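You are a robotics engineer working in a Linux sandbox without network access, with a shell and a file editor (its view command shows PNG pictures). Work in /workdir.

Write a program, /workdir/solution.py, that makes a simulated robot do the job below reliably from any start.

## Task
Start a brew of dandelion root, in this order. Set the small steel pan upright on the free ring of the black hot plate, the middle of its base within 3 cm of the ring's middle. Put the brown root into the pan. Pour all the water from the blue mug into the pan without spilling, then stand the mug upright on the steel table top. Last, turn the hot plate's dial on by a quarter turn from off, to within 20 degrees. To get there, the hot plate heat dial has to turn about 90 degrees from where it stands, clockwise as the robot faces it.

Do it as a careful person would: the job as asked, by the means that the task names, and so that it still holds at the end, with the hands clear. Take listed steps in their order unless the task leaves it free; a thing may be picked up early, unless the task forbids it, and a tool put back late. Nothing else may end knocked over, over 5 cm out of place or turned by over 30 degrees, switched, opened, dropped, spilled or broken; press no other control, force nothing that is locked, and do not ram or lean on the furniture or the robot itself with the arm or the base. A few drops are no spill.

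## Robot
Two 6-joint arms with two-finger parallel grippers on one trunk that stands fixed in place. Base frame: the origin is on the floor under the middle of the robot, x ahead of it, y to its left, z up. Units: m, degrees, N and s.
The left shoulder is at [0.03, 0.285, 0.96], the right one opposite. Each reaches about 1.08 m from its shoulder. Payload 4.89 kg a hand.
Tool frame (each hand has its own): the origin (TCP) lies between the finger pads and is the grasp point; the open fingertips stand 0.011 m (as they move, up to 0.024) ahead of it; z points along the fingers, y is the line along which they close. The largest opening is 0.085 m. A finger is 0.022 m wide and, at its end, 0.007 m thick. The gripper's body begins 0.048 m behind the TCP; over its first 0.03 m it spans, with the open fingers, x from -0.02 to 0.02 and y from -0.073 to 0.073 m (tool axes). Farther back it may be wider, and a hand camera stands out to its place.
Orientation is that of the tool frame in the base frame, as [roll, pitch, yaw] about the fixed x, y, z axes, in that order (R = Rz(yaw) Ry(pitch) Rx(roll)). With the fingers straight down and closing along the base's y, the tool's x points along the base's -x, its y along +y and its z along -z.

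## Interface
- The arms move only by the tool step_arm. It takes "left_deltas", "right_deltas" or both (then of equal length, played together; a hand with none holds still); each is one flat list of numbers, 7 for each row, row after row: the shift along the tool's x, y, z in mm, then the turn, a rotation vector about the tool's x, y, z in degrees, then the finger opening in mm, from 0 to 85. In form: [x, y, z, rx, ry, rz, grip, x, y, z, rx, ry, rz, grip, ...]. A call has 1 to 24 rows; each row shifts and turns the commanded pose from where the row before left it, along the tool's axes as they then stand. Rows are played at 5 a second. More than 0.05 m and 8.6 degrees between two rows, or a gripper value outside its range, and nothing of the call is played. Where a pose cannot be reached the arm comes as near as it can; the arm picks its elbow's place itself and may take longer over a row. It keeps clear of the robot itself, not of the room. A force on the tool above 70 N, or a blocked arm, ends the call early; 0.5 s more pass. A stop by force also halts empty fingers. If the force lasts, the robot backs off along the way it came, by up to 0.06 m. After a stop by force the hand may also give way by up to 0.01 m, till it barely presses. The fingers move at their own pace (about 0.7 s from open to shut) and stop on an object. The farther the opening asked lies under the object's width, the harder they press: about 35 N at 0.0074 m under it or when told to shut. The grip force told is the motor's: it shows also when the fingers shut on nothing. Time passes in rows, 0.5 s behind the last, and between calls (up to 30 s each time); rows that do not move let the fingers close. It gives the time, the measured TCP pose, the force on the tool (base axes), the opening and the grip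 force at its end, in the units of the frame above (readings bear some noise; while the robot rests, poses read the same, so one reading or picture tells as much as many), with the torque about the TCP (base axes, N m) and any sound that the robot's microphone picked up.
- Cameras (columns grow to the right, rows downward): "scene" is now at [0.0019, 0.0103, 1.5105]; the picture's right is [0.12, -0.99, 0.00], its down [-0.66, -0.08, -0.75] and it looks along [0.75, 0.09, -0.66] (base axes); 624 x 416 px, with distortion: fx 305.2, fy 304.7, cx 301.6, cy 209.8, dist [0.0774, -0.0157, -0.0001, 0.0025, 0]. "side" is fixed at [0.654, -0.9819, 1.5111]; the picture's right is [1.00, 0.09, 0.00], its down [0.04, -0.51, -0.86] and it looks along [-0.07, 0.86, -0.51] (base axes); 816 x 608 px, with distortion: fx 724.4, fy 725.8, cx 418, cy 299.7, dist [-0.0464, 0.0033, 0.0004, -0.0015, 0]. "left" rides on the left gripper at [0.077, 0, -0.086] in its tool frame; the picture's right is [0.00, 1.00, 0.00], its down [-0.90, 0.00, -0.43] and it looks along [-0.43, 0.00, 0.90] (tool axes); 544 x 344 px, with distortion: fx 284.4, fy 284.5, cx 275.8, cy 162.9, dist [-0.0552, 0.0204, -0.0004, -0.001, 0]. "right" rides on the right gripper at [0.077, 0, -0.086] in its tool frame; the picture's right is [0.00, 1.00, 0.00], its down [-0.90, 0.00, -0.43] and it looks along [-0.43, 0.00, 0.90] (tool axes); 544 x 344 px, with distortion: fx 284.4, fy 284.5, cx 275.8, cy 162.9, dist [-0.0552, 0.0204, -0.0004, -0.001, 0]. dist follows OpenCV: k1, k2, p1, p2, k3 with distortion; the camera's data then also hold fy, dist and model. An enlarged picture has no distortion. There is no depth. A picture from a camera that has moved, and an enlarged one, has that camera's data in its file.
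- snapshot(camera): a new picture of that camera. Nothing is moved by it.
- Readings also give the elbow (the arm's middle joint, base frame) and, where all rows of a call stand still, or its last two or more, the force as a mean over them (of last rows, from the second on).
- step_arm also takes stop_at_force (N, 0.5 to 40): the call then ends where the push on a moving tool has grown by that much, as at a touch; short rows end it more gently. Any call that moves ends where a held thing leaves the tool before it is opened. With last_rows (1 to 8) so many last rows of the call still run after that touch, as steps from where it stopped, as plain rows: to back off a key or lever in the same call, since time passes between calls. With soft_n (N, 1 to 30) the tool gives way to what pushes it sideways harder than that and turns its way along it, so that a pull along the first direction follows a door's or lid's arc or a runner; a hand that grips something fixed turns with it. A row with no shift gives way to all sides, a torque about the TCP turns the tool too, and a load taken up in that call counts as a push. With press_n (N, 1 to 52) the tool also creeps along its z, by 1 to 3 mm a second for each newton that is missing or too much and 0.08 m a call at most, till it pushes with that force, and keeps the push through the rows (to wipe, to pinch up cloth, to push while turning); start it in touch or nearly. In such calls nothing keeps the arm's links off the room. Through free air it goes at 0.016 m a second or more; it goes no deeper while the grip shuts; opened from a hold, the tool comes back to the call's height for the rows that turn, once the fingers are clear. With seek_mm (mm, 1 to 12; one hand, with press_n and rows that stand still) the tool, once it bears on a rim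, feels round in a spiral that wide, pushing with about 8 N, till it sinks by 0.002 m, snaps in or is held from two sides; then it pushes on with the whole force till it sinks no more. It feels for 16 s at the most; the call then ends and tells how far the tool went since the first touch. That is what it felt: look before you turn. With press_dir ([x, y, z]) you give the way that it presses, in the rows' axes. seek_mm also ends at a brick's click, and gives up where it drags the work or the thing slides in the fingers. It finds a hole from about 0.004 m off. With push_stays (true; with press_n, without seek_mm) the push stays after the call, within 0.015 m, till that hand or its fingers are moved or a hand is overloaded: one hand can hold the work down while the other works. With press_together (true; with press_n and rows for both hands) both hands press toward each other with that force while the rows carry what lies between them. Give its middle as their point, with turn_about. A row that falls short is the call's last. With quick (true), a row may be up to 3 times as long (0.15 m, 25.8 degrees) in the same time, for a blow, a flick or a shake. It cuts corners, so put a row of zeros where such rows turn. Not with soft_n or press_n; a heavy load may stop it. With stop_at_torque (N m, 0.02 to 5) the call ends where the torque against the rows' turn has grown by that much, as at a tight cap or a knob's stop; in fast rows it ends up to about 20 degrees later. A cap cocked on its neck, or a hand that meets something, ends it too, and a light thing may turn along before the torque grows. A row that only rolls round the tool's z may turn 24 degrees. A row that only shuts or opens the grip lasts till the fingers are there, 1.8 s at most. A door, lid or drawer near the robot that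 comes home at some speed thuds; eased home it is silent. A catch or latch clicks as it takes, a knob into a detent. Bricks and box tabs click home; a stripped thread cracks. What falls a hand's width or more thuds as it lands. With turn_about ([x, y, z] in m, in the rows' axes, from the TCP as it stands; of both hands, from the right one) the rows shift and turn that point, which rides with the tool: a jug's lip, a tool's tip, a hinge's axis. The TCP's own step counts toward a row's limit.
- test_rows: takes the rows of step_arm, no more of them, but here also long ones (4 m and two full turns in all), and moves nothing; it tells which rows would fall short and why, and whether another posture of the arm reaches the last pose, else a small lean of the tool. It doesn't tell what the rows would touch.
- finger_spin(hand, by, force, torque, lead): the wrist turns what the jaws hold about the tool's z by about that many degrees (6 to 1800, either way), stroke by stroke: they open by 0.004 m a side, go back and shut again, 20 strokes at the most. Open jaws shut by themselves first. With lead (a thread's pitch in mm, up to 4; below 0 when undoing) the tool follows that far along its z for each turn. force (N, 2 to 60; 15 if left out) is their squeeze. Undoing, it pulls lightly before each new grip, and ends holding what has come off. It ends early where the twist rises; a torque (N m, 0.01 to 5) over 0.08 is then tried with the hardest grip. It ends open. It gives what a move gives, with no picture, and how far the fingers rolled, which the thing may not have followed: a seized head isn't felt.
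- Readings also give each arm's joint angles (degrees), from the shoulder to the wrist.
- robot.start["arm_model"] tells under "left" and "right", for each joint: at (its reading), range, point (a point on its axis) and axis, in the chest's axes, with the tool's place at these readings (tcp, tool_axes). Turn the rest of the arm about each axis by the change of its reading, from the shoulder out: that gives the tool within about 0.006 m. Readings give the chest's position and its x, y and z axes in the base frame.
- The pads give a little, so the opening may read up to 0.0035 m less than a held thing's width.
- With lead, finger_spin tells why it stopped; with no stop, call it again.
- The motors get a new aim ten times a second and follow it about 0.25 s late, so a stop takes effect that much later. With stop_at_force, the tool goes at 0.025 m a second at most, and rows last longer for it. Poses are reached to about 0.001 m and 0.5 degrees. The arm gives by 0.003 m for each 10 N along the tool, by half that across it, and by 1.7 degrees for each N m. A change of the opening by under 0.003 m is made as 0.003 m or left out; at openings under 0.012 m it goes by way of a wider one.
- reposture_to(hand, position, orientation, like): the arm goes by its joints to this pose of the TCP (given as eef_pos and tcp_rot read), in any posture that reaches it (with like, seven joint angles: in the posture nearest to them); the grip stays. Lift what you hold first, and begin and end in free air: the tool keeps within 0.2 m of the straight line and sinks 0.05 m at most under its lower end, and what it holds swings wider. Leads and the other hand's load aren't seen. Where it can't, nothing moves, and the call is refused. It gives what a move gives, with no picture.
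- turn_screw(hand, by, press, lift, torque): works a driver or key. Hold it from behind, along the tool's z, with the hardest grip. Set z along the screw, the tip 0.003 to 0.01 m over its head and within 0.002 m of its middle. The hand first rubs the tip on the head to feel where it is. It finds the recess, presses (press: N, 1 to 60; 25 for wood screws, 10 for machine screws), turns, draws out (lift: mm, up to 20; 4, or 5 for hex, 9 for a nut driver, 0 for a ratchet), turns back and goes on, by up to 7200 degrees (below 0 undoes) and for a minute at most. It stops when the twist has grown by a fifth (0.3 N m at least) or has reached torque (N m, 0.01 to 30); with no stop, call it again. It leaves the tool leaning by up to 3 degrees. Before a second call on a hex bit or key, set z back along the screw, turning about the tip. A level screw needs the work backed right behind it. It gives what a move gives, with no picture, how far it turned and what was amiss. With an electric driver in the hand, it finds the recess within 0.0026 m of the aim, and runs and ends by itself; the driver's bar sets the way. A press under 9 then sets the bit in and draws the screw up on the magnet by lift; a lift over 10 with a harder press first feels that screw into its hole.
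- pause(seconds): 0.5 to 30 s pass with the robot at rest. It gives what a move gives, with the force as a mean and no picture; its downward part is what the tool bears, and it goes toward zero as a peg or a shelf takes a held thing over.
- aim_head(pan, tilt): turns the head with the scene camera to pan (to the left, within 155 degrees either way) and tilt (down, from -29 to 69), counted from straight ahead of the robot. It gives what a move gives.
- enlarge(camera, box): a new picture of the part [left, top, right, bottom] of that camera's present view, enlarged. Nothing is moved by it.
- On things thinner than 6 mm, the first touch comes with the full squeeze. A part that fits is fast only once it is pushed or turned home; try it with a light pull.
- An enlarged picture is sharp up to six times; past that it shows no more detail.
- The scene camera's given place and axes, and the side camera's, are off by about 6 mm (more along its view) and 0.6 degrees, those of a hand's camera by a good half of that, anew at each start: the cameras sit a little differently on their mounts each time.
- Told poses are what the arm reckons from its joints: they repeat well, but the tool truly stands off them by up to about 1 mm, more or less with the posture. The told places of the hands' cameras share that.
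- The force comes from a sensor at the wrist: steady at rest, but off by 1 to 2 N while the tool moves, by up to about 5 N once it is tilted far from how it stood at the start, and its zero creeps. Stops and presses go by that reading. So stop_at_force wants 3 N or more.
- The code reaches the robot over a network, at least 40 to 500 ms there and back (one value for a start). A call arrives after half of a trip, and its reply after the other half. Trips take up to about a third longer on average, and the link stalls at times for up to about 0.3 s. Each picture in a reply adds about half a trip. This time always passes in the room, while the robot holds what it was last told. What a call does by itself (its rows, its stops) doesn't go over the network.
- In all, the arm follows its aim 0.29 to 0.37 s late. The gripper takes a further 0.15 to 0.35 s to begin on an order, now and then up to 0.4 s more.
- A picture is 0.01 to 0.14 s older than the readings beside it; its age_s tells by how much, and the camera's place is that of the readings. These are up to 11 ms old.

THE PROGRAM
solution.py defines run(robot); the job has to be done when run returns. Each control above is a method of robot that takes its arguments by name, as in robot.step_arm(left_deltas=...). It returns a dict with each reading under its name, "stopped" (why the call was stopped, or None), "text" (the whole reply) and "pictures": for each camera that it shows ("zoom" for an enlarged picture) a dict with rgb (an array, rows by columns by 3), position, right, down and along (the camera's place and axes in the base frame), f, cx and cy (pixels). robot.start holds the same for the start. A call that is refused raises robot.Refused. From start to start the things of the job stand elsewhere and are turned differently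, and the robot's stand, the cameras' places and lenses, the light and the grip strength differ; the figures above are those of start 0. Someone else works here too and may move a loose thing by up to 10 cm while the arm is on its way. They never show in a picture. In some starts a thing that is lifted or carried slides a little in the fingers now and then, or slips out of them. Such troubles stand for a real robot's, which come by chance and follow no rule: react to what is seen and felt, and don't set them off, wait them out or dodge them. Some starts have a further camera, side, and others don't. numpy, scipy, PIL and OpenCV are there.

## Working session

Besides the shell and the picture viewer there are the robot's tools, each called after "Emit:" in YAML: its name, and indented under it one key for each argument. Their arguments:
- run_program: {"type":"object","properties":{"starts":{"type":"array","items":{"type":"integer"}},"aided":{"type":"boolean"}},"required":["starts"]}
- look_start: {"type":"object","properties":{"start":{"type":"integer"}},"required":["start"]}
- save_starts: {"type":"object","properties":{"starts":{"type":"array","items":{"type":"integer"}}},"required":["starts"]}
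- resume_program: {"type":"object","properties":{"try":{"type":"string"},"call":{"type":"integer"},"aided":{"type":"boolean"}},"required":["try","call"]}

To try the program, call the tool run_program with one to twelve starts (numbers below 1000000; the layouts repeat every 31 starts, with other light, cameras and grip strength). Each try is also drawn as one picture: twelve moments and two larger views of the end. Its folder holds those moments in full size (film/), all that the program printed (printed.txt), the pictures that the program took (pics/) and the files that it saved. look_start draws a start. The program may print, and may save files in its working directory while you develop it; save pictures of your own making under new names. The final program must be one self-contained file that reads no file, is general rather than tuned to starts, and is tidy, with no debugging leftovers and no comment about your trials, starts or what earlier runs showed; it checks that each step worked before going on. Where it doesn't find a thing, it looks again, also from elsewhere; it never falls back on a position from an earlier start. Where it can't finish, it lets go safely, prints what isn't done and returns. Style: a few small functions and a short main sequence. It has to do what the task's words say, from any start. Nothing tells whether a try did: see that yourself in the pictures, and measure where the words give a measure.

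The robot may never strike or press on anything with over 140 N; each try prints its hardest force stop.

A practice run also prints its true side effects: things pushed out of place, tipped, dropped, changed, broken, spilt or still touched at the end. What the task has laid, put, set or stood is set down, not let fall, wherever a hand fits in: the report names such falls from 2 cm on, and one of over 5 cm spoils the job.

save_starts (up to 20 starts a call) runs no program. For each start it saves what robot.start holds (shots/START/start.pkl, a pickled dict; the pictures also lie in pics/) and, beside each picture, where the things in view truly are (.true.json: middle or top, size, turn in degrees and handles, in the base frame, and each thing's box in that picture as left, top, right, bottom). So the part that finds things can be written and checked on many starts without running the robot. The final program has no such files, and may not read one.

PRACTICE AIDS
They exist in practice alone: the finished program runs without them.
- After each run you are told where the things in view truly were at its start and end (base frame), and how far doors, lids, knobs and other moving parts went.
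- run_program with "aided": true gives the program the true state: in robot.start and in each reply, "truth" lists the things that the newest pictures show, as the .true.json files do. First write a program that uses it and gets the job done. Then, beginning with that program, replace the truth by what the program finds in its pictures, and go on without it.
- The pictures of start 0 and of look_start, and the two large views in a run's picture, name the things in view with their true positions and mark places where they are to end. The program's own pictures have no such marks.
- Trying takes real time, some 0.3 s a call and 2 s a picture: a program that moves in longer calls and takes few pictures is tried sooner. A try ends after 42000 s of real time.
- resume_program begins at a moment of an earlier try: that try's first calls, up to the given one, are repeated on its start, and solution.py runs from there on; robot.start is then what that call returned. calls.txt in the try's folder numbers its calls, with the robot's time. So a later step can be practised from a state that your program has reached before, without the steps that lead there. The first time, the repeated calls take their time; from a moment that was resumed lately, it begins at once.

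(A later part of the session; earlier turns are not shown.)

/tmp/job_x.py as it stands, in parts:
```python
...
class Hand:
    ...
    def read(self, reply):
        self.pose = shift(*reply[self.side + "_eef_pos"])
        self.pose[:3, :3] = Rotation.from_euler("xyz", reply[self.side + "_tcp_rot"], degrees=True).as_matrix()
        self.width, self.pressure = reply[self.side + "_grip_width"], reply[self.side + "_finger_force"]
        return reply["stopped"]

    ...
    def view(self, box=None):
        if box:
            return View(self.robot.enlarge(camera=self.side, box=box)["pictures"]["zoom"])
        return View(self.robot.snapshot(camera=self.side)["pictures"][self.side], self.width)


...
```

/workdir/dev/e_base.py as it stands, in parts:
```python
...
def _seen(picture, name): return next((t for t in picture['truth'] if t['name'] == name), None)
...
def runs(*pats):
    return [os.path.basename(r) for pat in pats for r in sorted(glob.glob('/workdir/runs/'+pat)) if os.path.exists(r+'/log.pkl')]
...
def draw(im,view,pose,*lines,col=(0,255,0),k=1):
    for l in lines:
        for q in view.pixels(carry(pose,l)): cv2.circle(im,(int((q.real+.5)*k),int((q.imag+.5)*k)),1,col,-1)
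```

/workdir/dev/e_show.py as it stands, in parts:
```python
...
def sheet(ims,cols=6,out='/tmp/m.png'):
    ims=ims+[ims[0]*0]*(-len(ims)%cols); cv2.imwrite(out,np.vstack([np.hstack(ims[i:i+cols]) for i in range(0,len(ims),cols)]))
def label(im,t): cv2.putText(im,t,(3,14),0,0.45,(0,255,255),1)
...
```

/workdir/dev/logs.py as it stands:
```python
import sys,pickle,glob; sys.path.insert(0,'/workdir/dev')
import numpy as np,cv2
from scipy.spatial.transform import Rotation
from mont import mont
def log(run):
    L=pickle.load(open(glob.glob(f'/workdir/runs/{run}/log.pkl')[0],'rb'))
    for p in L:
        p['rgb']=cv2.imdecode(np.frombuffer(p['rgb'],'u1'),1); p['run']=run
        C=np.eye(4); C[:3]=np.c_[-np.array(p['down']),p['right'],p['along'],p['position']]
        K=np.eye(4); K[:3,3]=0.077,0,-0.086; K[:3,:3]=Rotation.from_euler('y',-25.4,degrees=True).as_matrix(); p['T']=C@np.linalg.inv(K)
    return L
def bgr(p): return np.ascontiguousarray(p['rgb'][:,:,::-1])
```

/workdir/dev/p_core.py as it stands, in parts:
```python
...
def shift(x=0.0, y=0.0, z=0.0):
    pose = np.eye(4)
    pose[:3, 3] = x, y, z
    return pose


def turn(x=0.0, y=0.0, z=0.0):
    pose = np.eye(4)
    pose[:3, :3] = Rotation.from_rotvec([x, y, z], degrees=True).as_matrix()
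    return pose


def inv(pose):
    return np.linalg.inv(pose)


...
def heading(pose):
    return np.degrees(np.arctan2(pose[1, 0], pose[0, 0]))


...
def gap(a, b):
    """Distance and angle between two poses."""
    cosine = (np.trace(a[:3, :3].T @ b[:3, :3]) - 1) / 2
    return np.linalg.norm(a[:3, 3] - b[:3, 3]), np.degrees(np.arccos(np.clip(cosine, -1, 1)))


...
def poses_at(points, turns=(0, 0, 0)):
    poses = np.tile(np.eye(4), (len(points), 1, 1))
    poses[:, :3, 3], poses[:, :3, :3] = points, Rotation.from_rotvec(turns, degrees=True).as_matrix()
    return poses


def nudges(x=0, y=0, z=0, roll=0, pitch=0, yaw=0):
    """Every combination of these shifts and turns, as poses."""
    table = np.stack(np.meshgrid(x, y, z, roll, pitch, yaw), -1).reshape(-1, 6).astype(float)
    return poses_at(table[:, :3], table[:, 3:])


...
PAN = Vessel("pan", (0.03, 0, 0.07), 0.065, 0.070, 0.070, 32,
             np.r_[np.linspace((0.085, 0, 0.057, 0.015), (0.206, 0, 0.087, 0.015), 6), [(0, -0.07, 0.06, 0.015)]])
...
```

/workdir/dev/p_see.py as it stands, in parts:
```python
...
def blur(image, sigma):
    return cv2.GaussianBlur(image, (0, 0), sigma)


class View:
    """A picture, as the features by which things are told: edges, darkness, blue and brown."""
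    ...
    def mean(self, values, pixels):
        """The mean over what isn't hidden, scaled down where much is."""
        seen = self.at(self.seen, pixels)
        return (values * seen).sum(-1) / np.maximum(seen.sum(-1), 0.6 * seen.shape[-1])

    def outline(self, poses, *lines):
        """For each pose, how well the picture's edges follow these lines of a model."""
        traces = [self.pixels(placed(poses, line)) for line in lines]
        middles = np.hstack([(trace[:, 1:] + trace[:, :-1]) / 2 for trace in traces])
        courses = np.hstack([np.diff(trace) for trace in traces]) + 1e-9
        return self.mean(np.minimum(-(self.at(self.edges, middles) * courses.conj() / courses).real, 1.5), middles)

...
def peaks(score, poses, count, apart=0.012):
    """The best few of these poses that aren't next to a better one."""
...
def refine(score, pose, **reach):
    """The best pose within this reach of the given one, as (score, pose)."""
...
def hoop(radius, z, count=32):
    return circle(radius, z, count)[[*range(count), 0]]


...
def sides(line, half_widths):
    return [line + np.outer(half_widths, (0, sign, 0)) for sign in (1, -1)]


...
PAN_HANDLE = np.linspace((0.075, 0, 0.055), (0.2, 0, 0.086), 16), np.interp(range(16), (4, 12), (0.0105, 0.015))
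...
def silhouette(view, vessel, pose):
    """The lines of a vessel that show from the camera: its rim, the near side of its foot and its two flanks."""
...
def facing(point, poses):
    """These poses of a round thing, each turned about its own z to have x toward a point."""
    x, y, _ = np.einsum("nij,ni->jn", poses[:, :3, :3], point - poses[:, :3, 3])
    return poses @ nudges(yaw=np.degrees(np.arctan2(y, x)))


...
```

Emit:
run_program:
  starts: [51,54,56,57,58,59,60,61,62,63,64,65]
  aided: true

```text
start 51: the program ran to its end; ended at 61 s after 28 calls; force stops 0; side effects: none; picture: runs/039_start51/film.png
truly, at the start (base frame, m): milk pan middle [0.844, 0.06, 0.949], turned 180.0 degrees; hot plate top [0.815, -0.2, 0.965], turned -90.0 degrees; dandelion root middle [0.564, 0.161, 0.908], turned -57.0 degrees; enamel mug middle [0.61, 0.341, 0.94], turned -173.0 degrees; cooking table top top [0.824, 0.15, 0.9], turned -90.0 degrees; hot plate heat dial middle [0.619, -0.28, 0.937], turned to 210.0 degrees (shut 210.0, open 0.0); mini oven temperature dial middle [0.683, 0.268, 1.092], turned to -0.0 degrees (shut 0.0, open 270.0); mini oven timer dial middle [0.683, 0.268, 0.994], turned to -0.0 degrees (shut 0.0, open 270.0)
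truly, at the end (base frame, m): milk pan middle [0.822, -0.135, 1.014], turned 89.0 degrees; hot plate top [0.815, -0.2, 0.965], turned -90.0 degrees; dandelion root middle [0.564, 0.161, 0.908], turned -57.0 degrees; pan top [0.817, -0.209, 0.97], turned 89.0 degrees; enamel mug middle [0.61, 0.341, 0.94], turned -173.0 degrees; cooking table top top [0.824, 0.15, 0.9], turned -90.0 degrees; hot plate heat dial middle [0.619, -0.28, 0.937], turned to 210.0 degrees (shut 210.0, open 0.0)
truly, parts that move: hot plate heat dial turns from 210 (shut) to 0 (open) degrees: 210 at the start, 210 to 210 on the way, 210 at the end; mini oven temperature dial turns from 0 (shut) to 270 (open) degrees: -0 at the start, -0 to -0 on the way, -0 at the end; mini oven timer dial turns from 0 (shut) to 270 (open) degrees: -0 at the start, -0 to -0 on the way, -0 at the end

start 54: the program ran to its end; ended at 57 s after 27 calls; force stops 0; side effects: none; picture: runs/039_start54/film.png
truly, at the start (base frame, m): milk pan middle [0.857, 0.011, 0.949], turned 180.0 degrees; hot plate top [0.865, -0.25, 0.965], turned -90.0 degrees; dandelion root middle [0.617, -0.019, 0.908], turned 129.0 degrees; enamel mug middle [0.65, 0.115, 0.94], turned 90.0 degrees; cooking table top top [0.874, 0.1, 0.9], turned -90.0 degrees; hot plate heat dial middle [0.669, -0.33, 0.937], turned to 210.0 degrees (shut 210.0, open 0.0); mini oven temperature dial middle [0.733, 0.219, 1.092], turned to -0.0 degrees (shut 0.0, open 270.0)
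truly, at the end (base frame, m): milk pan middle [0.825, -0.317, 1.014], turned -121.0 degrees; hot plate top [0.865, -0.25, 0.965], turned -90.0 degrees; dandelion root middle [0.617, -0.019, 0.908], turned 129.0 degrees; pan top [0.866, -0.254, 0.97], turned -121.0 degrees; enamel mug middle [0.65, 0.115, 0.94], turned 90.0 degrees; cooking table top top [0.874, 0.1, 0.9], turned -90.0 degrees; hot plate heat dial middle [0.669, -0.33, 0.937], turned to 210.0 degrees (shut 210.0, open 0.0)
truly, parts that move: hot plate heat dial turns from 210 (shut) to 0 (open) degrees: 210 at the start, 210 to 210 on the way, 210 at the end; mini oven temperature dial turns from 0 (shut) to 270 (open) degrees: -0 at the start, -0 to -0 on the way, -0 at the end; mini oven timer dial turns from 0 (shut) to 270 (open) degrees: -0 at the start, -0 to -0 on the way, -0 at the end; kettle lid turns from 0 (shut) to 82 (open) degrees: -0 at the start, -0 to -0 on the way, -0 at the end

start 56: the program ran to its end; ended at 64 s after 33 calls; force stops 0; side effects: none; picture: runs/039_start56/film.png
truly, at the start (base frame, m): milk pan middle [0.651, 0.136, 0.949], turned 180.0 degrees; hot plate top [0.815, -0.15, 0.965], turned -90.0 degrees; dandelion root middle [0.564, -0.183, 0.908], turned -60.0 degrees; pan top [0.726, 0.133, 0.905], turned 180.0 degrees; enamel mug middle [0.607, 0.309, 0.94], turned -45.0 degrees; hot plate heat dial middle [0.619, -0.23, 0.937], turned to 210.0 degrees (shut 210.0, open 0.0); mini oven temperature dial middle [0.683, 0.318, 1.092], turned to -0.0 degrees (shut 0.0, open 270.0); mini oven timer dial middle [0.683, 0.318, 0.994], turned to -0.0 degrees (shut 0.0, open 270.0); hot plate middle [0.795, -0.15, 0.932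], turned -90.0 degrees
truly, at the end (base frame, m): milk pan middle [0.814, -0.075, 1.014], turned 92.0 degrees; hot plate top [0.815, -0.15, 0.965], turned -90.0 degrees; dandelion root middle [0.564, -0.183, 0.908], turned -60.0 degrees; pan top [0.813, -0.15, 0.97], turned 92.0 degrees; enamel mug middle [0.607, 0.309, 0.94], turned -45.0 degrees; cooking table top top [0.824, 0.2, 0.9], turned -90.0 degrees; hot plate heat dial middle [0.619, -0.23, 0.937], turned to 210.0 degrees (shut 210.0, open 0.0)
truly, parts that move: hot plate heat dial turns from 210 (shut) to 0 (open) degrees: 210 at the start, 210 to 210 on the way, 210 at the end; mini oven temperature dial turns from 0 (shut) to 270 (open) degrees: -0 at the start, -0 to -0 on the way, -0 at the end; mini oven timer dial turns from 0 (shut) to 270 (open) degrees: -0 at the start, -0 to -0 on the way, -0 at the end; mini oven door turns from 0 (shut) to 88 (open) degrees: -0 at the start, -0 to -0 on the way, -0 at the end
the pan seems to have been moved. I'll try again.

start 57: the program ran to its end; ended at 65 s after 27 calls; force stops 0; side effects: none; picture: runs/039_start57/film.png
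truly, at the start (base frame, m): milk pan middle [0.868, 0.039, 0.949], turned 180.0 degrees; hot plate top [0.815, -0.2, 0.965], turned -90.0 degrees; dandelion root middle [0.582, -0.184, 0.908], turned -74.0 degrees; enamel mug middle [0.642, 0.174, 0.94], turned 109.0 degrees; cooking table top top [0.824, 0.15, 0.9], turned -90.0 degrees; hot plate heat dial middle [0.619, -0.28, 0.937], turned to 210.0 degrees (shut 210.0, open 0.0); mini oven temperature dial middle [0.683, 0.268, 1.092], turned to -0.0 degrees (shut 0.0, open 270.0); mini oven timer dial middle [0.683, 0.268, 0.994], turned to -0.0 degrees (shut 0.0, open 270.0); mini oven door middle [0.697, 0.489, 1.043], turned to -0.0 degrees (shut 0.0, open 88.0)
truly, at the end (base frame, m): milk pan middle [0.767, -0.259, 1.014], turned -122.0 degrees; hot plate top [0.815, -0.2, 0.965], turned -90.0 degrees; dandelion root middle [0.582, -0.184, 0.908], turned -74.0 degrees; pan top [0.811, -0.197, 0.97], turned -122.0 degrees; enamel mug middle [0.642, 0.174, 0.94], turned 109.0 degrees; cooking table top top [0.824, 0.15, 0.9], turned -90.0 degrees; hot plate heat dial middle [0.619, -0.28, 0.937], turned to 210.0 degrees (shut 210.0, open 0.0)
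truly, parts that move: hot plate heat dial turns from 210 (shut) to 0 (open) degrees: 210 at the start, 210 to 210 on the way, 210 at the end; mini oven temperature dial turns from 0 (shut) to 270 (open) degrees: -0 at the start, -0 to -0 on the way, -0 at the end; mini oven timer dial turns from 0 (shut) to 270 (open) degrees: -0 at the start, -0 to -0 on the way, -0 at the end; mini oven door turns from 0 (shut) to 88 (open) degrees: -0 at the start, -0 to -0 on the way, -0 at the end

start 58: the program ran to its end; ended at 73 s after 29 calls; force stops 0; side effects: none; picture: runs/039_start58/film.png
truly, at the start (base frame, m): milk pan middle [0.534, 0.678, 0.949], turned -135.0 degrees; hot plate top [0.718, 0.435, 0.965], turned -45.0 degrees; dandelion root middle [0.458, 0.303, 0.908], turned 137.0 degrees; pan top [0.589, 0.729, 0.905], turned -135.0 degrees; enamel mug middle [0.308, 0.541, 0.94], turned 135.0 degrees; cooking table top top [0.477, 0.689, 0.9], turned -45.0 degrees; hot plate heat dial middle [0.635, 0.239, 0.937], turned to 210.0 degrees (shut 210.0, open 0.0); mini oven temperature dial middle [0.293, 0.672, 1.092], turned to -0.0 degrees (shut 0.0, open 270.0); mini oven timer dial middle [0.293, 0.672, 0.994], turned to -0.0 degrees (shut 0.0, open 270.0); hot plate middle [0.704, 0.42, 0.932], turned -45.0 degrees
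truly, at the end (base frame, m): milk pan middle [0.729, 0.363, 1.014], turned -80.0 degrees; hot plate top [0.718, 0.435, 0.965], turned -45.0 degrees; dandelion root middle [0.458, 0.303, 0.908], turned 137.0 degrees; pan top [0.72, 0.437, 0.97], turned -80.0 degrees; enamel mug middle [0.308, 0.541, 0.94], turned 135.0 degrees; cooking table top top [0.477, 0.689, 0.9], turned -45.0 degrees; hot plate heat dial middle [0.635, 0.239, 0.937], turned to 210.0 degrees (shut 210.0, open 0.0); mini oven temperature dial middle [0.293, 0.672, 1.092], turned to -0.0 degrees (shut 0.0, open 270.0); mini oven timer dial middle [0.293, 0.672, 0.994], turned to -0.0 degrees (shut 0.0, open 270.0); mini oven door middle [0.147, 0.838, 1.043], turned to -0.0 degrees (shut 0.0, open 88.0)
truly, parts that move: hot plate heat dial turns from 210 (shut) to 0 (open) degrees: 210 at the start, 210 to 210 on the way, 210 at the end; mini oven temperature dial turns from 0 (shut) to 270 (open) degrees: -0 at the start, -0 to -0 on the way, -0 at the end; mini oven timer dial turns from 0 (shut) to 270 (open) degrees: -0 at the start, -0 to -0 on the way, -0 at the end; mini oven door turns from 0 (shut) to 88 (open) degrees: -0 at the start, -0 to -0 on the way, -0 at the end

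start 59: the program ran to its end; ended at 67 s after 28 calls; force stops 0; side effects: none; picture: runs/039_start59/film.png
truly, at the start (base frame, m): milk pan middle [0.922, -0.019, 0.949], turned 180.0 degrees; hot plate top [0.865, -0.25, 0.965], turned -90.0 degrees; dandelion root middle [0.731, -0.01, 0.908], turned -90.0 degrees; enamel mug middle [0.63, 0.23, 0.94], turned -101.0 degrees; cooking table top top [0.874, 0.1, 0.9], turned -90.0 degrees; hot plate heat dial middle [0.669, -0.33, 0.937], turned to 210.0 degrees (shut 210.0, open 0.0); mini oven temperature dial middle [0.733, 0.219, 1.092], turned to -0.0 degrees (shut 0.0, open 270.0)
truly, at the end (base frame, m): milk pan middle [0.827, -0.314, 1.014], turned -119.0 degrees; hot plate top [0.865, -0.25, 0.965], turned -90.0 degrees; dandelion root middle [0.731, -0.01, 0.908], turned -90.0 degrees; pan top [0.867, -0.25, 0.97], turned -119.0 degrees; enamel mug middle [0.63, 0.23, 0.94], turned -101.0 degrees; cooking table top top [0.874, 0.1, 0.9], turned -90.0 degrees; hot plate heat dial middle [0.669, -0.33, 0.937], turned to 210.0 degrees (shut 210.0, open 0.0)
truly, parts that move: hot plate heat dial turns from 210 (shut) to 0 (open) degrees: 210 at the start, 210 to 210 on the way, 210 at the end; mini oven temperature dial turns from 0 (shut) to 270 (open) degrees: -0 at the start, -0 to -0 on the way, -0 at the end; mini oven timer dial turns from 0 (shut) to 270 (open) degrees: -0 at the start, -0 to -0 on the way, -0 at the end

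start 60: the program ran to its end; ended at 52 s after 30 calls; force stops 0; side effects: none; picture: runs/039_start60/film.png
truly, at the start (base frame, m): milk pan middle [0.701, -0.582, 0.949], turned 135.0 degrees; hot plate top [0.471, -0.753, 0.965], turned -135.0 degrees; dandelion root middle [0.474, -0.512, 0.908], turned 136.0 degrees; enamel mug middle [0.723, -0.232, 0.94], turned 94.0 degrees; cooking table top top [0.724, -0.512, 0.9], turned -135.0 degrees; hot plate heat dial middle [0.275, -0.67, 0.937], turned to 210.0 degrees (shut 210.0, open 0.0); mini oven temperature dial middle [0.708, -0.328, 1.092], turned to -0.0 degrees (shut 0.0, open 270.0); mini oven timer dial middle [0.708, -0.328, 0.994], turned to -0.0 degrees (shut 0.0, open 270.0)
truly, at the end (base frame, m): milk pan middle [0.398, -0.776, 1.014], turned -164.0 degrees; hot plate top [0.471, -0.753, 0.965], turned -135.0 degrees; dandelion root middle [0.474, -0.512, 0.908], turned 136.0 degrees; pan top [0.471, -0.758, 0.97], turned -164.0 degrees; enamel mug middle [0.723, -0.232, 0.94], turned 94.0 degrees; cooking table top top [0.724, -0.512, 0.9], turned -135.0 degrees; hot plate heat dial middle [0.275, -0.67, 0.937], turned to 210.0 degrees (shut 210.0, open 0.0); hot plate middle [0.456, -0.739, 0.932], turned -135.0 degrees
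truly, parts that move: hot plate heat dial turns from 210 (shut) to 0 (open) degrees: 210 at the start, 210 to 210 on the way, 210 at the end; mini oven temperature dial turns from 0 (shut) to 270 (open) degrees: -0 at the start, -0 to -0 on the way, -0 at the end; mini oven timer dial turns from 0 (shut) to 270 (open) degrees: -0 at the start, -0 to -0 on the way, -0 at the end

start 61: the program ran to its end; ended at 62 s after 27 calls; force stops 0; side effects: none; picture: runs/039_start61/film.png
truly, at the start (base frame, m): milk pan middle [0.795, 0.084, 0.949], turned 180.0 degrees; hot plate top [0.865, -0.2, 0.965], turned -90.0 degrees; dandelion root middle [0.615, 0.041, 0.908], turned 94.0 degrees; enamel mug middle [0.65, 0.297, 0.94], turned -124.0 degrees; cooking table top top [0.874, 0.15, 0.9], turned -90.0 degrees; hot plate heat dial middle [0.669, -0.28, 0.937], turned to 210.0 degrees (shut 210.0, open 0.0); mini oven temperature dial middle [0.733, 0.268, 1.092], turned to -0.0 degrees (shut 0.0, open 270.0); mini oven timer dial middle [0.733, 0.268, 0.994], turned to -0.0 degrees (shut 0.0, open 270.0); mini oven door middle [0.747, 0.489, 1.043], turned to -0.0 degrees (shut 0.0, open 88.0)
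truly, at the end (base frame, m): milk pan middle [0.862, -0.132, 1.014], turned 94.0 degrees; hot plate top [0.865, -0.2, 0.965], turned -90.0 degrees; dandelion root middle [0.615, 0.041, 0.908], turned 94.0 degrees; pan top [0.865, -0.207, 0.97], turned 94.0 degrees; enamel mug middle [0.65, 0.297, 0.94], turned -124.0 degrees; cooking table top top [0.874, 0.15, 0.9], turned -90.0 degrees; hot plate heat dial middle [0.669, -0.28, 0.937], turned to 210.0 degrees (shut 210.0, open 0.0)
truly, parts that move: hot plate heat dial turns from 210 (shut) to 0 (open) degrees: 210 at the start, 210 to 210 on the way, 210 at the end; mini oven temperature dial turns from 0 (shut) to 270 (open) degrees: -0 at the start, -0 to -0 on the way, -0 at the end; mini oven timer dial turns from 0 (shut) to 270 (open) degrees: -0 at the start, -0 to -0 on the way, -0 at the end; mini oven door turns from 0 (shut) to 88 (open) degrees: -0 at the start, -0 to -0 on the way, -0 at the end

start 62: the program ran to its end; ended at 69 s after 28 calls; force stops 0; side effects: none; picture: runs/039_start62/film.png
truly, at the start (base frame, m): milk pan middle [0.78, 0.126, 0.949], turned 180.0 degrees; hot plate top [0.865, -0.2, 0.965], turned -90.0 degrees; dandelion root middle [0.601, -0.114, 0.908], turned -99.0 degrees; enamel mug middle [0.654, 0.342, 0.94], turned 111.0 degrees; hot plate heat dial middle [0.669, -0.28, 0.937], turned to 210.0 degrees (shut 210.0, open 0.0); mini oven temperature dial middle [0.733, 0.268, 1.092], turned to -0.0 degrees (shut 0.0, open 270.0); mini oven timer dial middle [0.733, 0.268, 0.994], turned to -0.0 degrees (shut 0.0, open 270.0)
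truly, at the end (base frame, m): milk pan middle [0.866, -0.134, 1.014], turned 93.0 degrees; hot plate top [0.865, -0.2, 0.965], turned -90.0 degrees; dandelion root middle [0.601, -0.114, 0.908], turned -99.0 degrees; pan top [0.866, -0.209, 0.97], turned 93.0 degrees; enamel mug middle [0.654, 0.342, 0.94], turned 111.0 degrees; cooking table top top [0.874, 0.15, 0.9], turned -90.0 degrees; hot plate heat dial middle [0.669, -0.28, 0.937], turned to 210.0 degrees (shut 210.0, open 0.0)
truly, parts that move: hot plate heat dial turns from 210 (shut) to 0 (open) degrees: 210 at the start, 210 to 210 on the way, 210 at the end; mini oven temperature dial turns from 0 (shut) to 270 (open) degrees: -0 at the start, -0 to -0 on the way, -0 at the end; mini oven timer dial turns from 0 (shut) to 270 (open) degrees: -0 at the start, -0 to -0 on the way, -0 at the end; mini oven door turns from 0 (shut) to 88 (open) degrees: -0 at the start, -0 to -0 on the way, -0 at the end

start 63: the program ran to its end; ended at 62 s after 26 calls; force stops 0; side effects: none; picture: runs/039_start63/film.png
truly, at the start (base frame, m): milk pan middle [0.882, 0.038, 0.949], turned 180.0 degrees; hot plate top [0.865, -0.2, 0.965], turned -90.0 degrees; dandelion root middle [0.63, -0.03, 0.908], turned 90.0 degrees; enamel mug middle [0.65, 0.165, 0.94], turned 90.0 degrees; cooking table top top [0.874, 0.15, 0.9], turned -90.0 degrees; hot plate heat dial middle [0.669, -0.28, 0.937], turned to 210.0 degrees (shut 210.0, open 0.0); mini oven temperature dial middle [0.733, 0.268, 1.092], turned to -0.0 degrees (shut 0.0, open 270.0)
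truly, at the end (base frame, m): milk pan middle [0.813, -0.256, 1.014], turned -121.0 degrees; hot plate top [0.865, -0.2, 0.965], turned -90.0 degrees; dandelion root middle [0.63, -0.03, 0.908], turned 90.0 degrees; pan top [0.855, -0.194, 0.97], turned -121.0 degrees; enamel mug middle [0.65, 0.165, 0.94], turned 90.0 degrees; cooking table top top [0.874, 0.15, 0.9], turned -90.0 degrees; hot plate heat dial middle [0.669, -0.28, 0.937], turned to 210.0 degrees (shut 210.0, open 0.0)
truly, parts that move: hot plate heat dial turns from 210 (shut) to 0 (open) degrees: 210 at the start, 210 to 210 on the way, 210 at the end; mini oven temperature dial turns from 0 (shut) to 270 (open) degrees: -0 at the start, -0 to -0 on the way, -0 at the end; mini oven timer dial turns from 0 (shut) to 270 (open) degrees: -0 at the start, -0 to -0 on the way, -0 at the end; mini oven door turns from 0 (shut) to 88 (open) degrees: -0 at the start, -0 to -0 on the way, -0 at the end

start 64: the program ran to its end; ended at 64 s after 31 calls; force stops 0; side effects: none; picture: runs/039_start64/film.png
truly, at the start (base frame, m): milk pan middle [0.874, 0.142, 0.949], turned 180.0 degrees; hot plate top [0.815, -0.2, 0.965], turned -90.0 degrees; dandelion root middle [0.584, 0.038, 0.908], turned -106.0 degrees; enamel mug middle [0.623, 0.361, 0.94], turned -74.0 degrees; cooking table top top [0.824, 0.15, 0.9], turned -90.0 degrees; hot plate heat dial middle [0.619, -0.28, 0.937], turned to 210.0 degrees (shut 210.0, open 0.0); mini oven temperature dial middle [0.683, 0.268, 1.092], turned to -0.0 degrees (shut 0.0, open 270.0)
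truly, at the end (base frame, m): milk pan middle [0.818, -0.135, 1.014], turned 90.0 degrees; hot plate top [0.815, -0.2, 0.965], turned -90.0 degrees; dandelion root middle [0.584, 0.038, 0.908], turned -106.0 degrees; pan top [0.815, -0.21, 0.97], turned 90.0 degrees; enamel mug middle [0.623, 0.361, 0.94], turned -74.0 degrees; cooking table top top [0.824, 0.15, 0.9], turned -90.0 degrees; hot plate heat dial middle [0.619, -0.28, 0.937], turned to 210.0 degrees (shut 210.0, open 0.0)
truly, parts that move: hot plate heat dial turns from 210 (shut) to 0 (open) degrees: 210 at the start, 210 to 210 on the way, 210 at the end; mini oven temperature dial turns from 0 (shut) to 270 (open) degrees: -0 at the start, -0 to -0 on the way, -0 at the end; mini oven timer dial turns from 0 (shut) to 270 (open) degrees: -0 at the start, -0 to -0 on the way, -0 at the end; mini oven door turns from 0 (shut) to 88 (open) degrees: -0 at the start, -0 to -0 on the way, -0 at the end

start 65: the program ran to its end; ended at 62 s after 28 calls; force stops 0; side effects: none; picture: runs/039_start65/film.png
truly, at the start (base frame, m): milk pan middle [0.844, 0.097, 0.949], turned 180.0 degrees; hot plate top [0.815, -0.15, 0.965], turned -90.0 degrees; dandelion root middle [0.569, 0.071, 0.908], turned -122.0 degrees; enamel mug middle [0.598, 0.336, 0.94], turned 87.0 degrees; cooking table top top [0.824, 0.2, 0.9], turned -90.0 degrees; hot plate heat dial middle [0.619, -0.23, 0.937], turned to 210.0 degrees (shut 210.0, open 0.0); mini oven temperature dial middle [0.683, 0.318, 1.092], turned to -0.0 degrees (shut 0.0, open 270.0); mini oven timer dial middle [0.683, 0.318, 0.994], turned to -0.0 degrees (shut 0.0, open 270.0)
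truly, at the end (base frame, m): milk pan middle [0.778, -0.215, 1.014], turned -118.0 degrees; hot plate top [0.815, -0.15, 0.965], turned -90.0 degrees; dandelion root middle [0.569, 0.071, 0.908], turned -122.0 degrees; pan top [0.816, -0.151, 0.97], turned -118.0 degrees; enamel mug middle [0.598, 0.336, 0.94], turned 87.0 degrees; cooking table top top [0.824, 0.2, 0.9], turned -90.0 degrees; hot plate heat dial middle [0.619, -0.23, 0.937], turned to 210.0 degrees (shut 210.0, open 0.0)
truly, parts that move: hot plate heat dial turns from 210 (shut) to 0 (open) degrees: 210 at the start, 210 to 210 on the way, 210 at the end; mini oven temperature dial turns from 0 (shut) to 270 (open) degrees: -0 at the start, -0 to -0 on the way, -0 at the end; mini oven timer dial turns from 0 (shut) to 270 (open) degrees: -0 at the start, -0 to -0 on the way, -0 at the end; mini oven door turns from 0 (shut) to 88 (open) degrees: -0 at the start, -0 to -0 on the way, -0 at the end
```

```bash
cd /workdir; for r in runs/039*; do echo -n "$(basename $r): " && grep "truth milk pan" $r/debug.txt | sed 's/.*, \([-0-9]*\), \([0-9]*\)) at \([a-z_]*\)<\([a-z_]*\).*/\2/' | tr '\n' ' ' && grep "stood at" $r/debug.txt | head -1 | cut -c1-50 | tr '\n' ' '; echo; done; cd dev; cat > e_hp.py <<'EOF'
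from e_show import *
from e_base import _seen
import json,re
def held_pan_data(*pats):
    out=[]
    for r in runs(*pats):
        holds=[np.array(json.loads(m)) for m in re.findall(r'HOLD (\[\[.*\]\])',open(f'/workdir/runs/{r}/debug.txt').read())]
        ps=[p for p in log(r) if p['where'].startswith('view<stand')]
        for k,p in enumerate(ps): out.append((r,p,holds[k//2]))
    return out
if __name__=='__main__':
    ims=[]
    for r,p,hold in held_pan_data('039*')[::2]:
        v=View(p,p['width']); im=bgr(p); P=p['T']@inv(hold)
        draw(im,v,P,hoop(0.0695,0.07,64),*sides(*PAN_HANDLE)); draw(im,v,P,hoop(0.06,0.004,64),col=(0,0,255)); label(im,'%s tilt %s'%(r,_seen(p,'milk pan')['tilt'])); ims.append(im)
    ims.append(cv2.imread('/workdir/runs/038_start51/pics/049_right.png'))
    sheet(ims,3); im=cv2.imread('/tmp/m.png'); cv2.imwrite('/tmp/m.png',cv2.resize(im,None,fx=0.85,fy=0.85,interpolation=cv2.INTER_AREA))
EOF
python e_hp.py
```

```text
039_start51: 1 1 6 6 6 0   . stood at [-0.0004 -0.0001  0.0053] 0.0076 @ st 
039_start54: 2 2 1   . stood at [ 0.0001 -0.0002  0.003 ] 0.0079 @ st 
039_start56: 0 1 0 1 1 1   . stood at [ 0.0004 -0.0005 -0.0015] 0.0068 @ st 
039_start57: 0 0 1 1   . stood at [ 0.      0.0002 -0.0005] 0.0076 @ st 
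039_start58: 1 1 1 1 1 1   . stood at [ 0.0004 -0.0001  0.0032] 0.0079 @ st 
039_start59: 0 1 1 2 1   . stood at [ 0.0003 -0.0002 -0.0008] 0.0085 @ st 
039_start60: 1 2 4 3 0   . stood at [ 0.001  -0.0008 -0.0005] 0.0049 @ st 
039_start61: 0 2 2 2 2 0   . stood at [ 0.     -0.0003  0.0012] 0.0063 @ st 
039_start62: 0 1 1 1 1 0   . stood at [ 0.0008 -0.0005 -0.0007] 0.0075 @ st 
039_start63: 0 1 1 1   . stood at [0.0002 0.0007 0.0001] 0.0079 @ stand 
039_start64: 0 4 6 6 6 0   . stood at [0.0008 0.     0.0103] 0.0084 @ stand 
039_start65: 0 5 4 4 4 0   . stood at [ 0.0005 -0.      0.0053] 0.008 @ sta 
```

View /tmp/m.png

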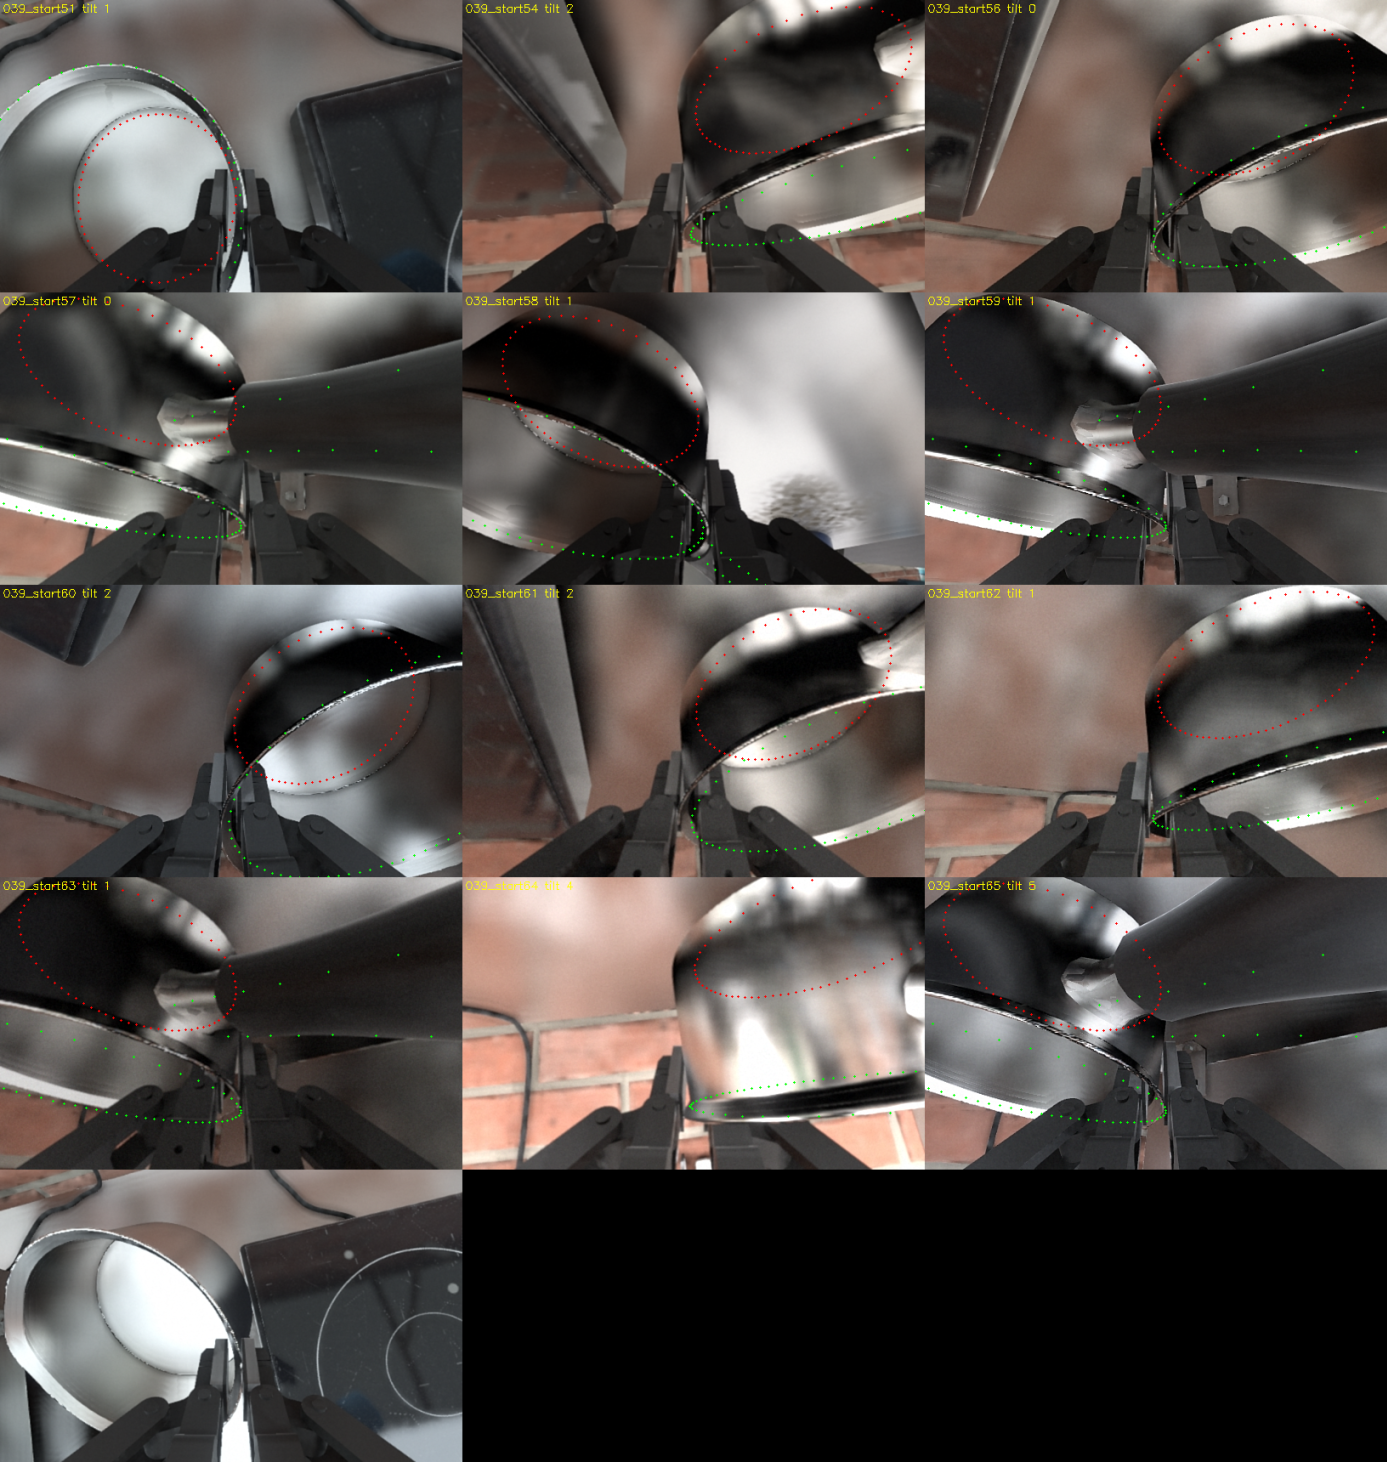

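```bash
cd /workdir/dev; cat > e_hp2.py <<'EOF'
from e_hp import *
import copy
def find_held_pan(view, pan, tool, seed=0, N=2000, rounds=14):
    grip = tool @ shift(z=0.01)
    rim, foot, *flanks = silhouette(view, PAN, facing(view.eye, pan[None])[0])
    rim=hoop(0.0695,0.069,64)
    softs=[]
    for s in (8,4,2):
        v=copy.copy(view); v.edges=(blur(view.edges.real,s)+1j*blur(view.edges.imag,s))*s**0.8; softs.append(v)
    random, middle, spread = np.random.default_rng(seed), np.zeros(6), np.diag(np.square([0.008, 0.001, 0.012, 4, 18, 4]))
    for k in range(rounds):
        slides = random.multivariate_normal(middle, spread, N)
        poses = grip @ poses_at(slides[:, :3], slides[:, 3:]) @ inv(grip) @ pan
        v=softs[0 if k<4 else 1 if k<8 else 2]
        P=facing(view.eye,poses)
        scores = v.outline(P, rim)+0.5*v.outline(P,foot,*flanks)
        best = slides[np.argsort(scores)[-60:]]
        middle, spread = best.mean(0), 1.4 * np.cov(best.T)
    seen = poses[scores.argmax()]
    return scores.max(), seen @ turn(z=-heading(inv(pan) @ seen))
if __name__=='__main__':
    ims=[]; rng=np.random.default_rng(1)
    for r,p,hold in held_pan_data('039*'):
        v=View(p,p['width']); im=bgr(p); P=p['T']@inv(hold); t=_seen(p,'milk pan'); out=[]
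        g=p['T']@shift(z=0.01)
        for a,dz in ((0,0),(30,-0.012),(-30,-0.012),(15,-0.015),(-15,0.0)):
            t0=time.time(); s,Q=find_held_pan(v,g@shift(z=dz)@turn(y=a)@inv(g)@P,p['T'])
            if a==0: Q0=Q
            out.append('%.2f t%2.0f d%2.0f'%(s,np.degrees(np.arccos(Q[2,2])),1000*gap(Q,Q0)[0]))
        print(r[4:],'true',t['tilt'],'|'.join(out),'%.1fs'%(time.time()-t0),flush=True)
        draw(im,v,Q0,hoop(0.0695,0.07,64)); draw(im,v,facing(v.eye,Q0[None])[0],*silhouette(v,PAN,facing(v.eye,P[None])[0])[1:],col=(0,0,255)); ims.append(im)
    sheet(ims,5); im=cv2.imread('/tmp/m.png'); cv2.imwrite('/tmp/m.png',cv2.resize(im,None,fx=0.6,fy=0.6,interpolation=cv2.INTER_AREA))
EOF
python e_hp2.py
```

```text
Traceback (most recent call last):
  File "/workdir/dev/e_hp2.py", line 24, in <module>
    v=View(p,p['width']); im=bgr(p); P=p['T']@inv(hold); t=_seen(p,'milk pan'); out=[]
                                                           ^^^^^
NameError: name '_seen' is not defined
```

```bash
cd /workdir/dev; sed -i 's/^import copy/import copy\nfrom e_base import _seen/' e_hp2.py; python e_hp2.py
```

```text
start51 true 1 1.57 t19 d 0|1.67 t16 d11|1.66 t 5 d18|1.55 t11 d 9|1.67 t 6 d17 0.3s
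start51 true 6 1.68 t 2 d 0|1.61 t 1 d 4|1.67 t 2 d 2|1.54 t 2 d 1|1.71 t 2 d 1 0.3s
start54 true 2 1.47 t29 d 0|1.47 t28 d 6|1.15 t 2 d47|1.59 t21 d19|1.11 t 3 d52 0.2s
start54 true 2 1.02 t13 d 0|1.10 t42 d70|0.68 t59 d30|0.99 t13 d 1|1.02 t13 d 1 0.2s
start56 true 0 1.08 t29 d 0|1.08 t29 d 0|1.07 t58 d16|1.09 t29 d 0|1.11 t29 d 0 0.3s
start56 true 1 1.10 t 5 d 0|1.11 t 5 d 0|1.09 t 7 d 8|1.10 t 5 d 0|1.09 t 5 d 1 0.3s
start57 true 0 1.63 t18 d 0|1.64 t18 d 0|0.76 t50 d57|1.65 t18 d 0|1.65 t18 d 0 0.3s
start57 true 1 1.51 t18 d 0|1.59 t18 d56|0.70 t59 d56|1.59 t18 d58|1.58 t18 d55 0.2s
start58 true 1 1.22 t37 d 0|1.21 t37 d 4|1.33 t50 d 4|1.22 t37 d 1|1.25 t34 d 6 0.3s
start58 true 1 1.11 t 8 d 0|1.24 t 5 d25|1.07 t 6 d 4|1.24 t 4 d25|1.10 t 7 d 3 0.3s
start59 true 1 1.36 t13 d 0|1.39 t19 d 9|1.44 t21 d 8|1.52 t21 d 8|1.36 t13 d 2 0.3s
start59 true 2 1.08 t31 d 0|1.08 t31 d 1|1.49 t15 d46|1.09 t31 d 1|1.31 t16 d14 0.3s
start60 true 2 1.24 t31 d 0|1.17 t29 d11|1.28 t29 d12|1.19 t31 d 3|1.28 t27 d16 0.2s
start60 true 4 1.02 t 4 d 0|1.06 t 3 d 2|1.13 t 4 d 2|1.18 t 4 d 4|1.05 t 4 d 3 0.3s
start61 true 2 0.92 t18 d 0|0.91 t23 d 3|0.94 t18 d 1|0.99 t23 d 3|1.02 t22 d 3 0.3s
start61 true 2 0.94 t12 d 0|0.97 t12 d 4|1.14 t53 d68|0.96 t12 d 4|0.90 t12 d 1 0.3s
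start62 true 1 1.52 t30 d 0|1.53 t31 d 1|0.93 t43 d49|1.44 t30 d 5|1.54 t29 d 5 0.2s
start62 true 1 1.58 t22 d 0|1.28 t32 d15|0.60 t18 d16|1.23 t32 d19|1.45 t18 d14 0.2s
start63 true 1 1.08 t 9 d 0|1.40 t31 d62|1.14 t 6 d 7|1.09 t 9 d 1|1.10 t 9 d 1 0.3s
start63 true 1 1.08 t 4 d 0|1.40 t31 d53|1.37 t31 d53|1.38 t31 d52|1.07 t 4 d 0 0.3s
start64 true 4 0.84 t59 d 0|1.10 t10 d60|0.92 t60 d17|1.17 t 9 d49|0.97 t61 d16 0.3s
start64 true 6 1.32 t 5 d 0|1.01 t 7 d34|1.04 t 7 d26|1.04 t 7 d27|1.01 t 6 d29 0.3s
start65 true 5 1.17 t 4 d 0|0.82 t44 d 9|0.74 t46 d42|1.20 t 4 d 0|1.22 t 5 d 1 0.3s
start65 true 4 1.03 t13 d 0|0.81 t47 d52|1.02 t14 d 2|0.81 t47 d51|1.03 t14 d 2 0.3s
```

```bash
cd /workdir/dev; cat > e_hp2.py <<'EOF'
from e_hp import *
import copy
from e_base import _seen
def find_held_pan(view, pan, tool):
    grip = tool @ shift(z=0.01)
    _, foot, *flanks = silhouette(view, PAN, facing(view.eye, pan[None])[0])
    rim=hoop(0.0695,0.069,64)
    soft=copy.copy(view); s=3; soft.edges=(blur(view.edges.real,s)+1j*blur(view.edges.imag,s))*s**0.8
    local=inv(grip)@pan
    def like(grips):
        P=facing(view.eye,grips@local)
        return soft.outline(P, rim)+W*soft.outline(P,foot,*flanks)
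    G=grip@nudges(x=np.linspace(-.009,.009,5),z=np.arange(-0.012,0.025,0.0015),pitch=np.arange(-46,47,2),roll=(-3,0,3))
    fits=[refine(like,g,x=0.002,z=0.001,pitch=1.5,roll=1.5) for g in peaks(like,G,2,0.003)]
    sc,g=max(fits,key=first); seen=g@local
    return sc, seen @ turn(z=-heading(inv(pan) @ seen))
W=0.5
if __name__=='__main__':
    ims=[]; rng=np.random.default_rng(1)
    for r,p,hold in held_pan_data('039*'):
        v=View(p,p['width']); im=bgr(p); P=p['T']@inv(hold); t=_seen(p,'milk pan'); out=[]
        g=p['T']@shift(z=0.01)
        for a,dz in ((0,0),):
            t0=time.time(); s,Q=find_held_pan(v,g@shift(z=dz)@turn(y=a)@inv(g)@P,p['T'])
            if a==0: Q0=Q
            out.append('%.2f t%2.0f d%2.0f'%(s,np.degrees(np.arccos(Q[2,2])),1000*gap(Q,P)[0]))
        print(r[4:],'true',t['tilt'],'|'.join(out),'%.1fs'%(time.time()-t0),flush=True)
        draw(im,v,Q0,hoop(0.0695,0.07,64)); draw(im,v,facing(v.eye,Q0[None])[0],*silhouette(v,PAN,facing(v.eye,P[None])[0])[1:],col=(0,0,255)); ims.append(im)
    sheet(ims,5); im=cv2.imread('/tmp/m.png'); cv2.imwrite('/tmp/m.png',cv2.resize(im,None,fx=0.6,fy=0.6,interpolation=cv2.INTER_AREA))
EOF
python e_hp2.py | paste - -
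```

```text
start51 true 1 1.87 t 6 d15 0.7s	start51 true 6 1.93 t 3 d14 0.6s
start54 true 2 1.19 t 2 d21 0.6s	start54 true 2 1.03 t 9 d27 0.6s
start56 true 0 1.33 t 3 d 4 0.6s	start56 true 1 1.22 t 6 d 8 0.6s
start57 true 0 0.98 t 3 d11 0.6s	start57 true 1 0.98 t 4 d 9 0.6s
start58 true 1 1.50 t41 d35 0.5s	start58 true 1 1.40 t 5 d13 0.5s
start59 true 1 1.15 t13 d21 0.5s	start59 true 2 1.05 t 2 d 3 0.5s
start60 true 2 1.40 t31 d29 0.5s	start60 true 4 1.28 t 4 d 6 0.5s
start61 true 2 1.22 t37 d46 0.5s	start61 true 2 0.95 t 4 d28 0.6s
start62 true 1 1.34 t15 d18 0.6s	start62 true 1 1.19 t13 d21 0.6s
start63 true 1 1.26 t 3 d 7 0.6s	start63 true 1 1.21 t 4 d 8 0.6s
start64 true 4 1.11 t 9 d19 0.6s	start64 true 6 1.26 t 6 d22 0.7s
start65 true 5 1.20 t 5 d 4 0.6s	start65 true 4 1.23 t 4 d 4 0.5s
```

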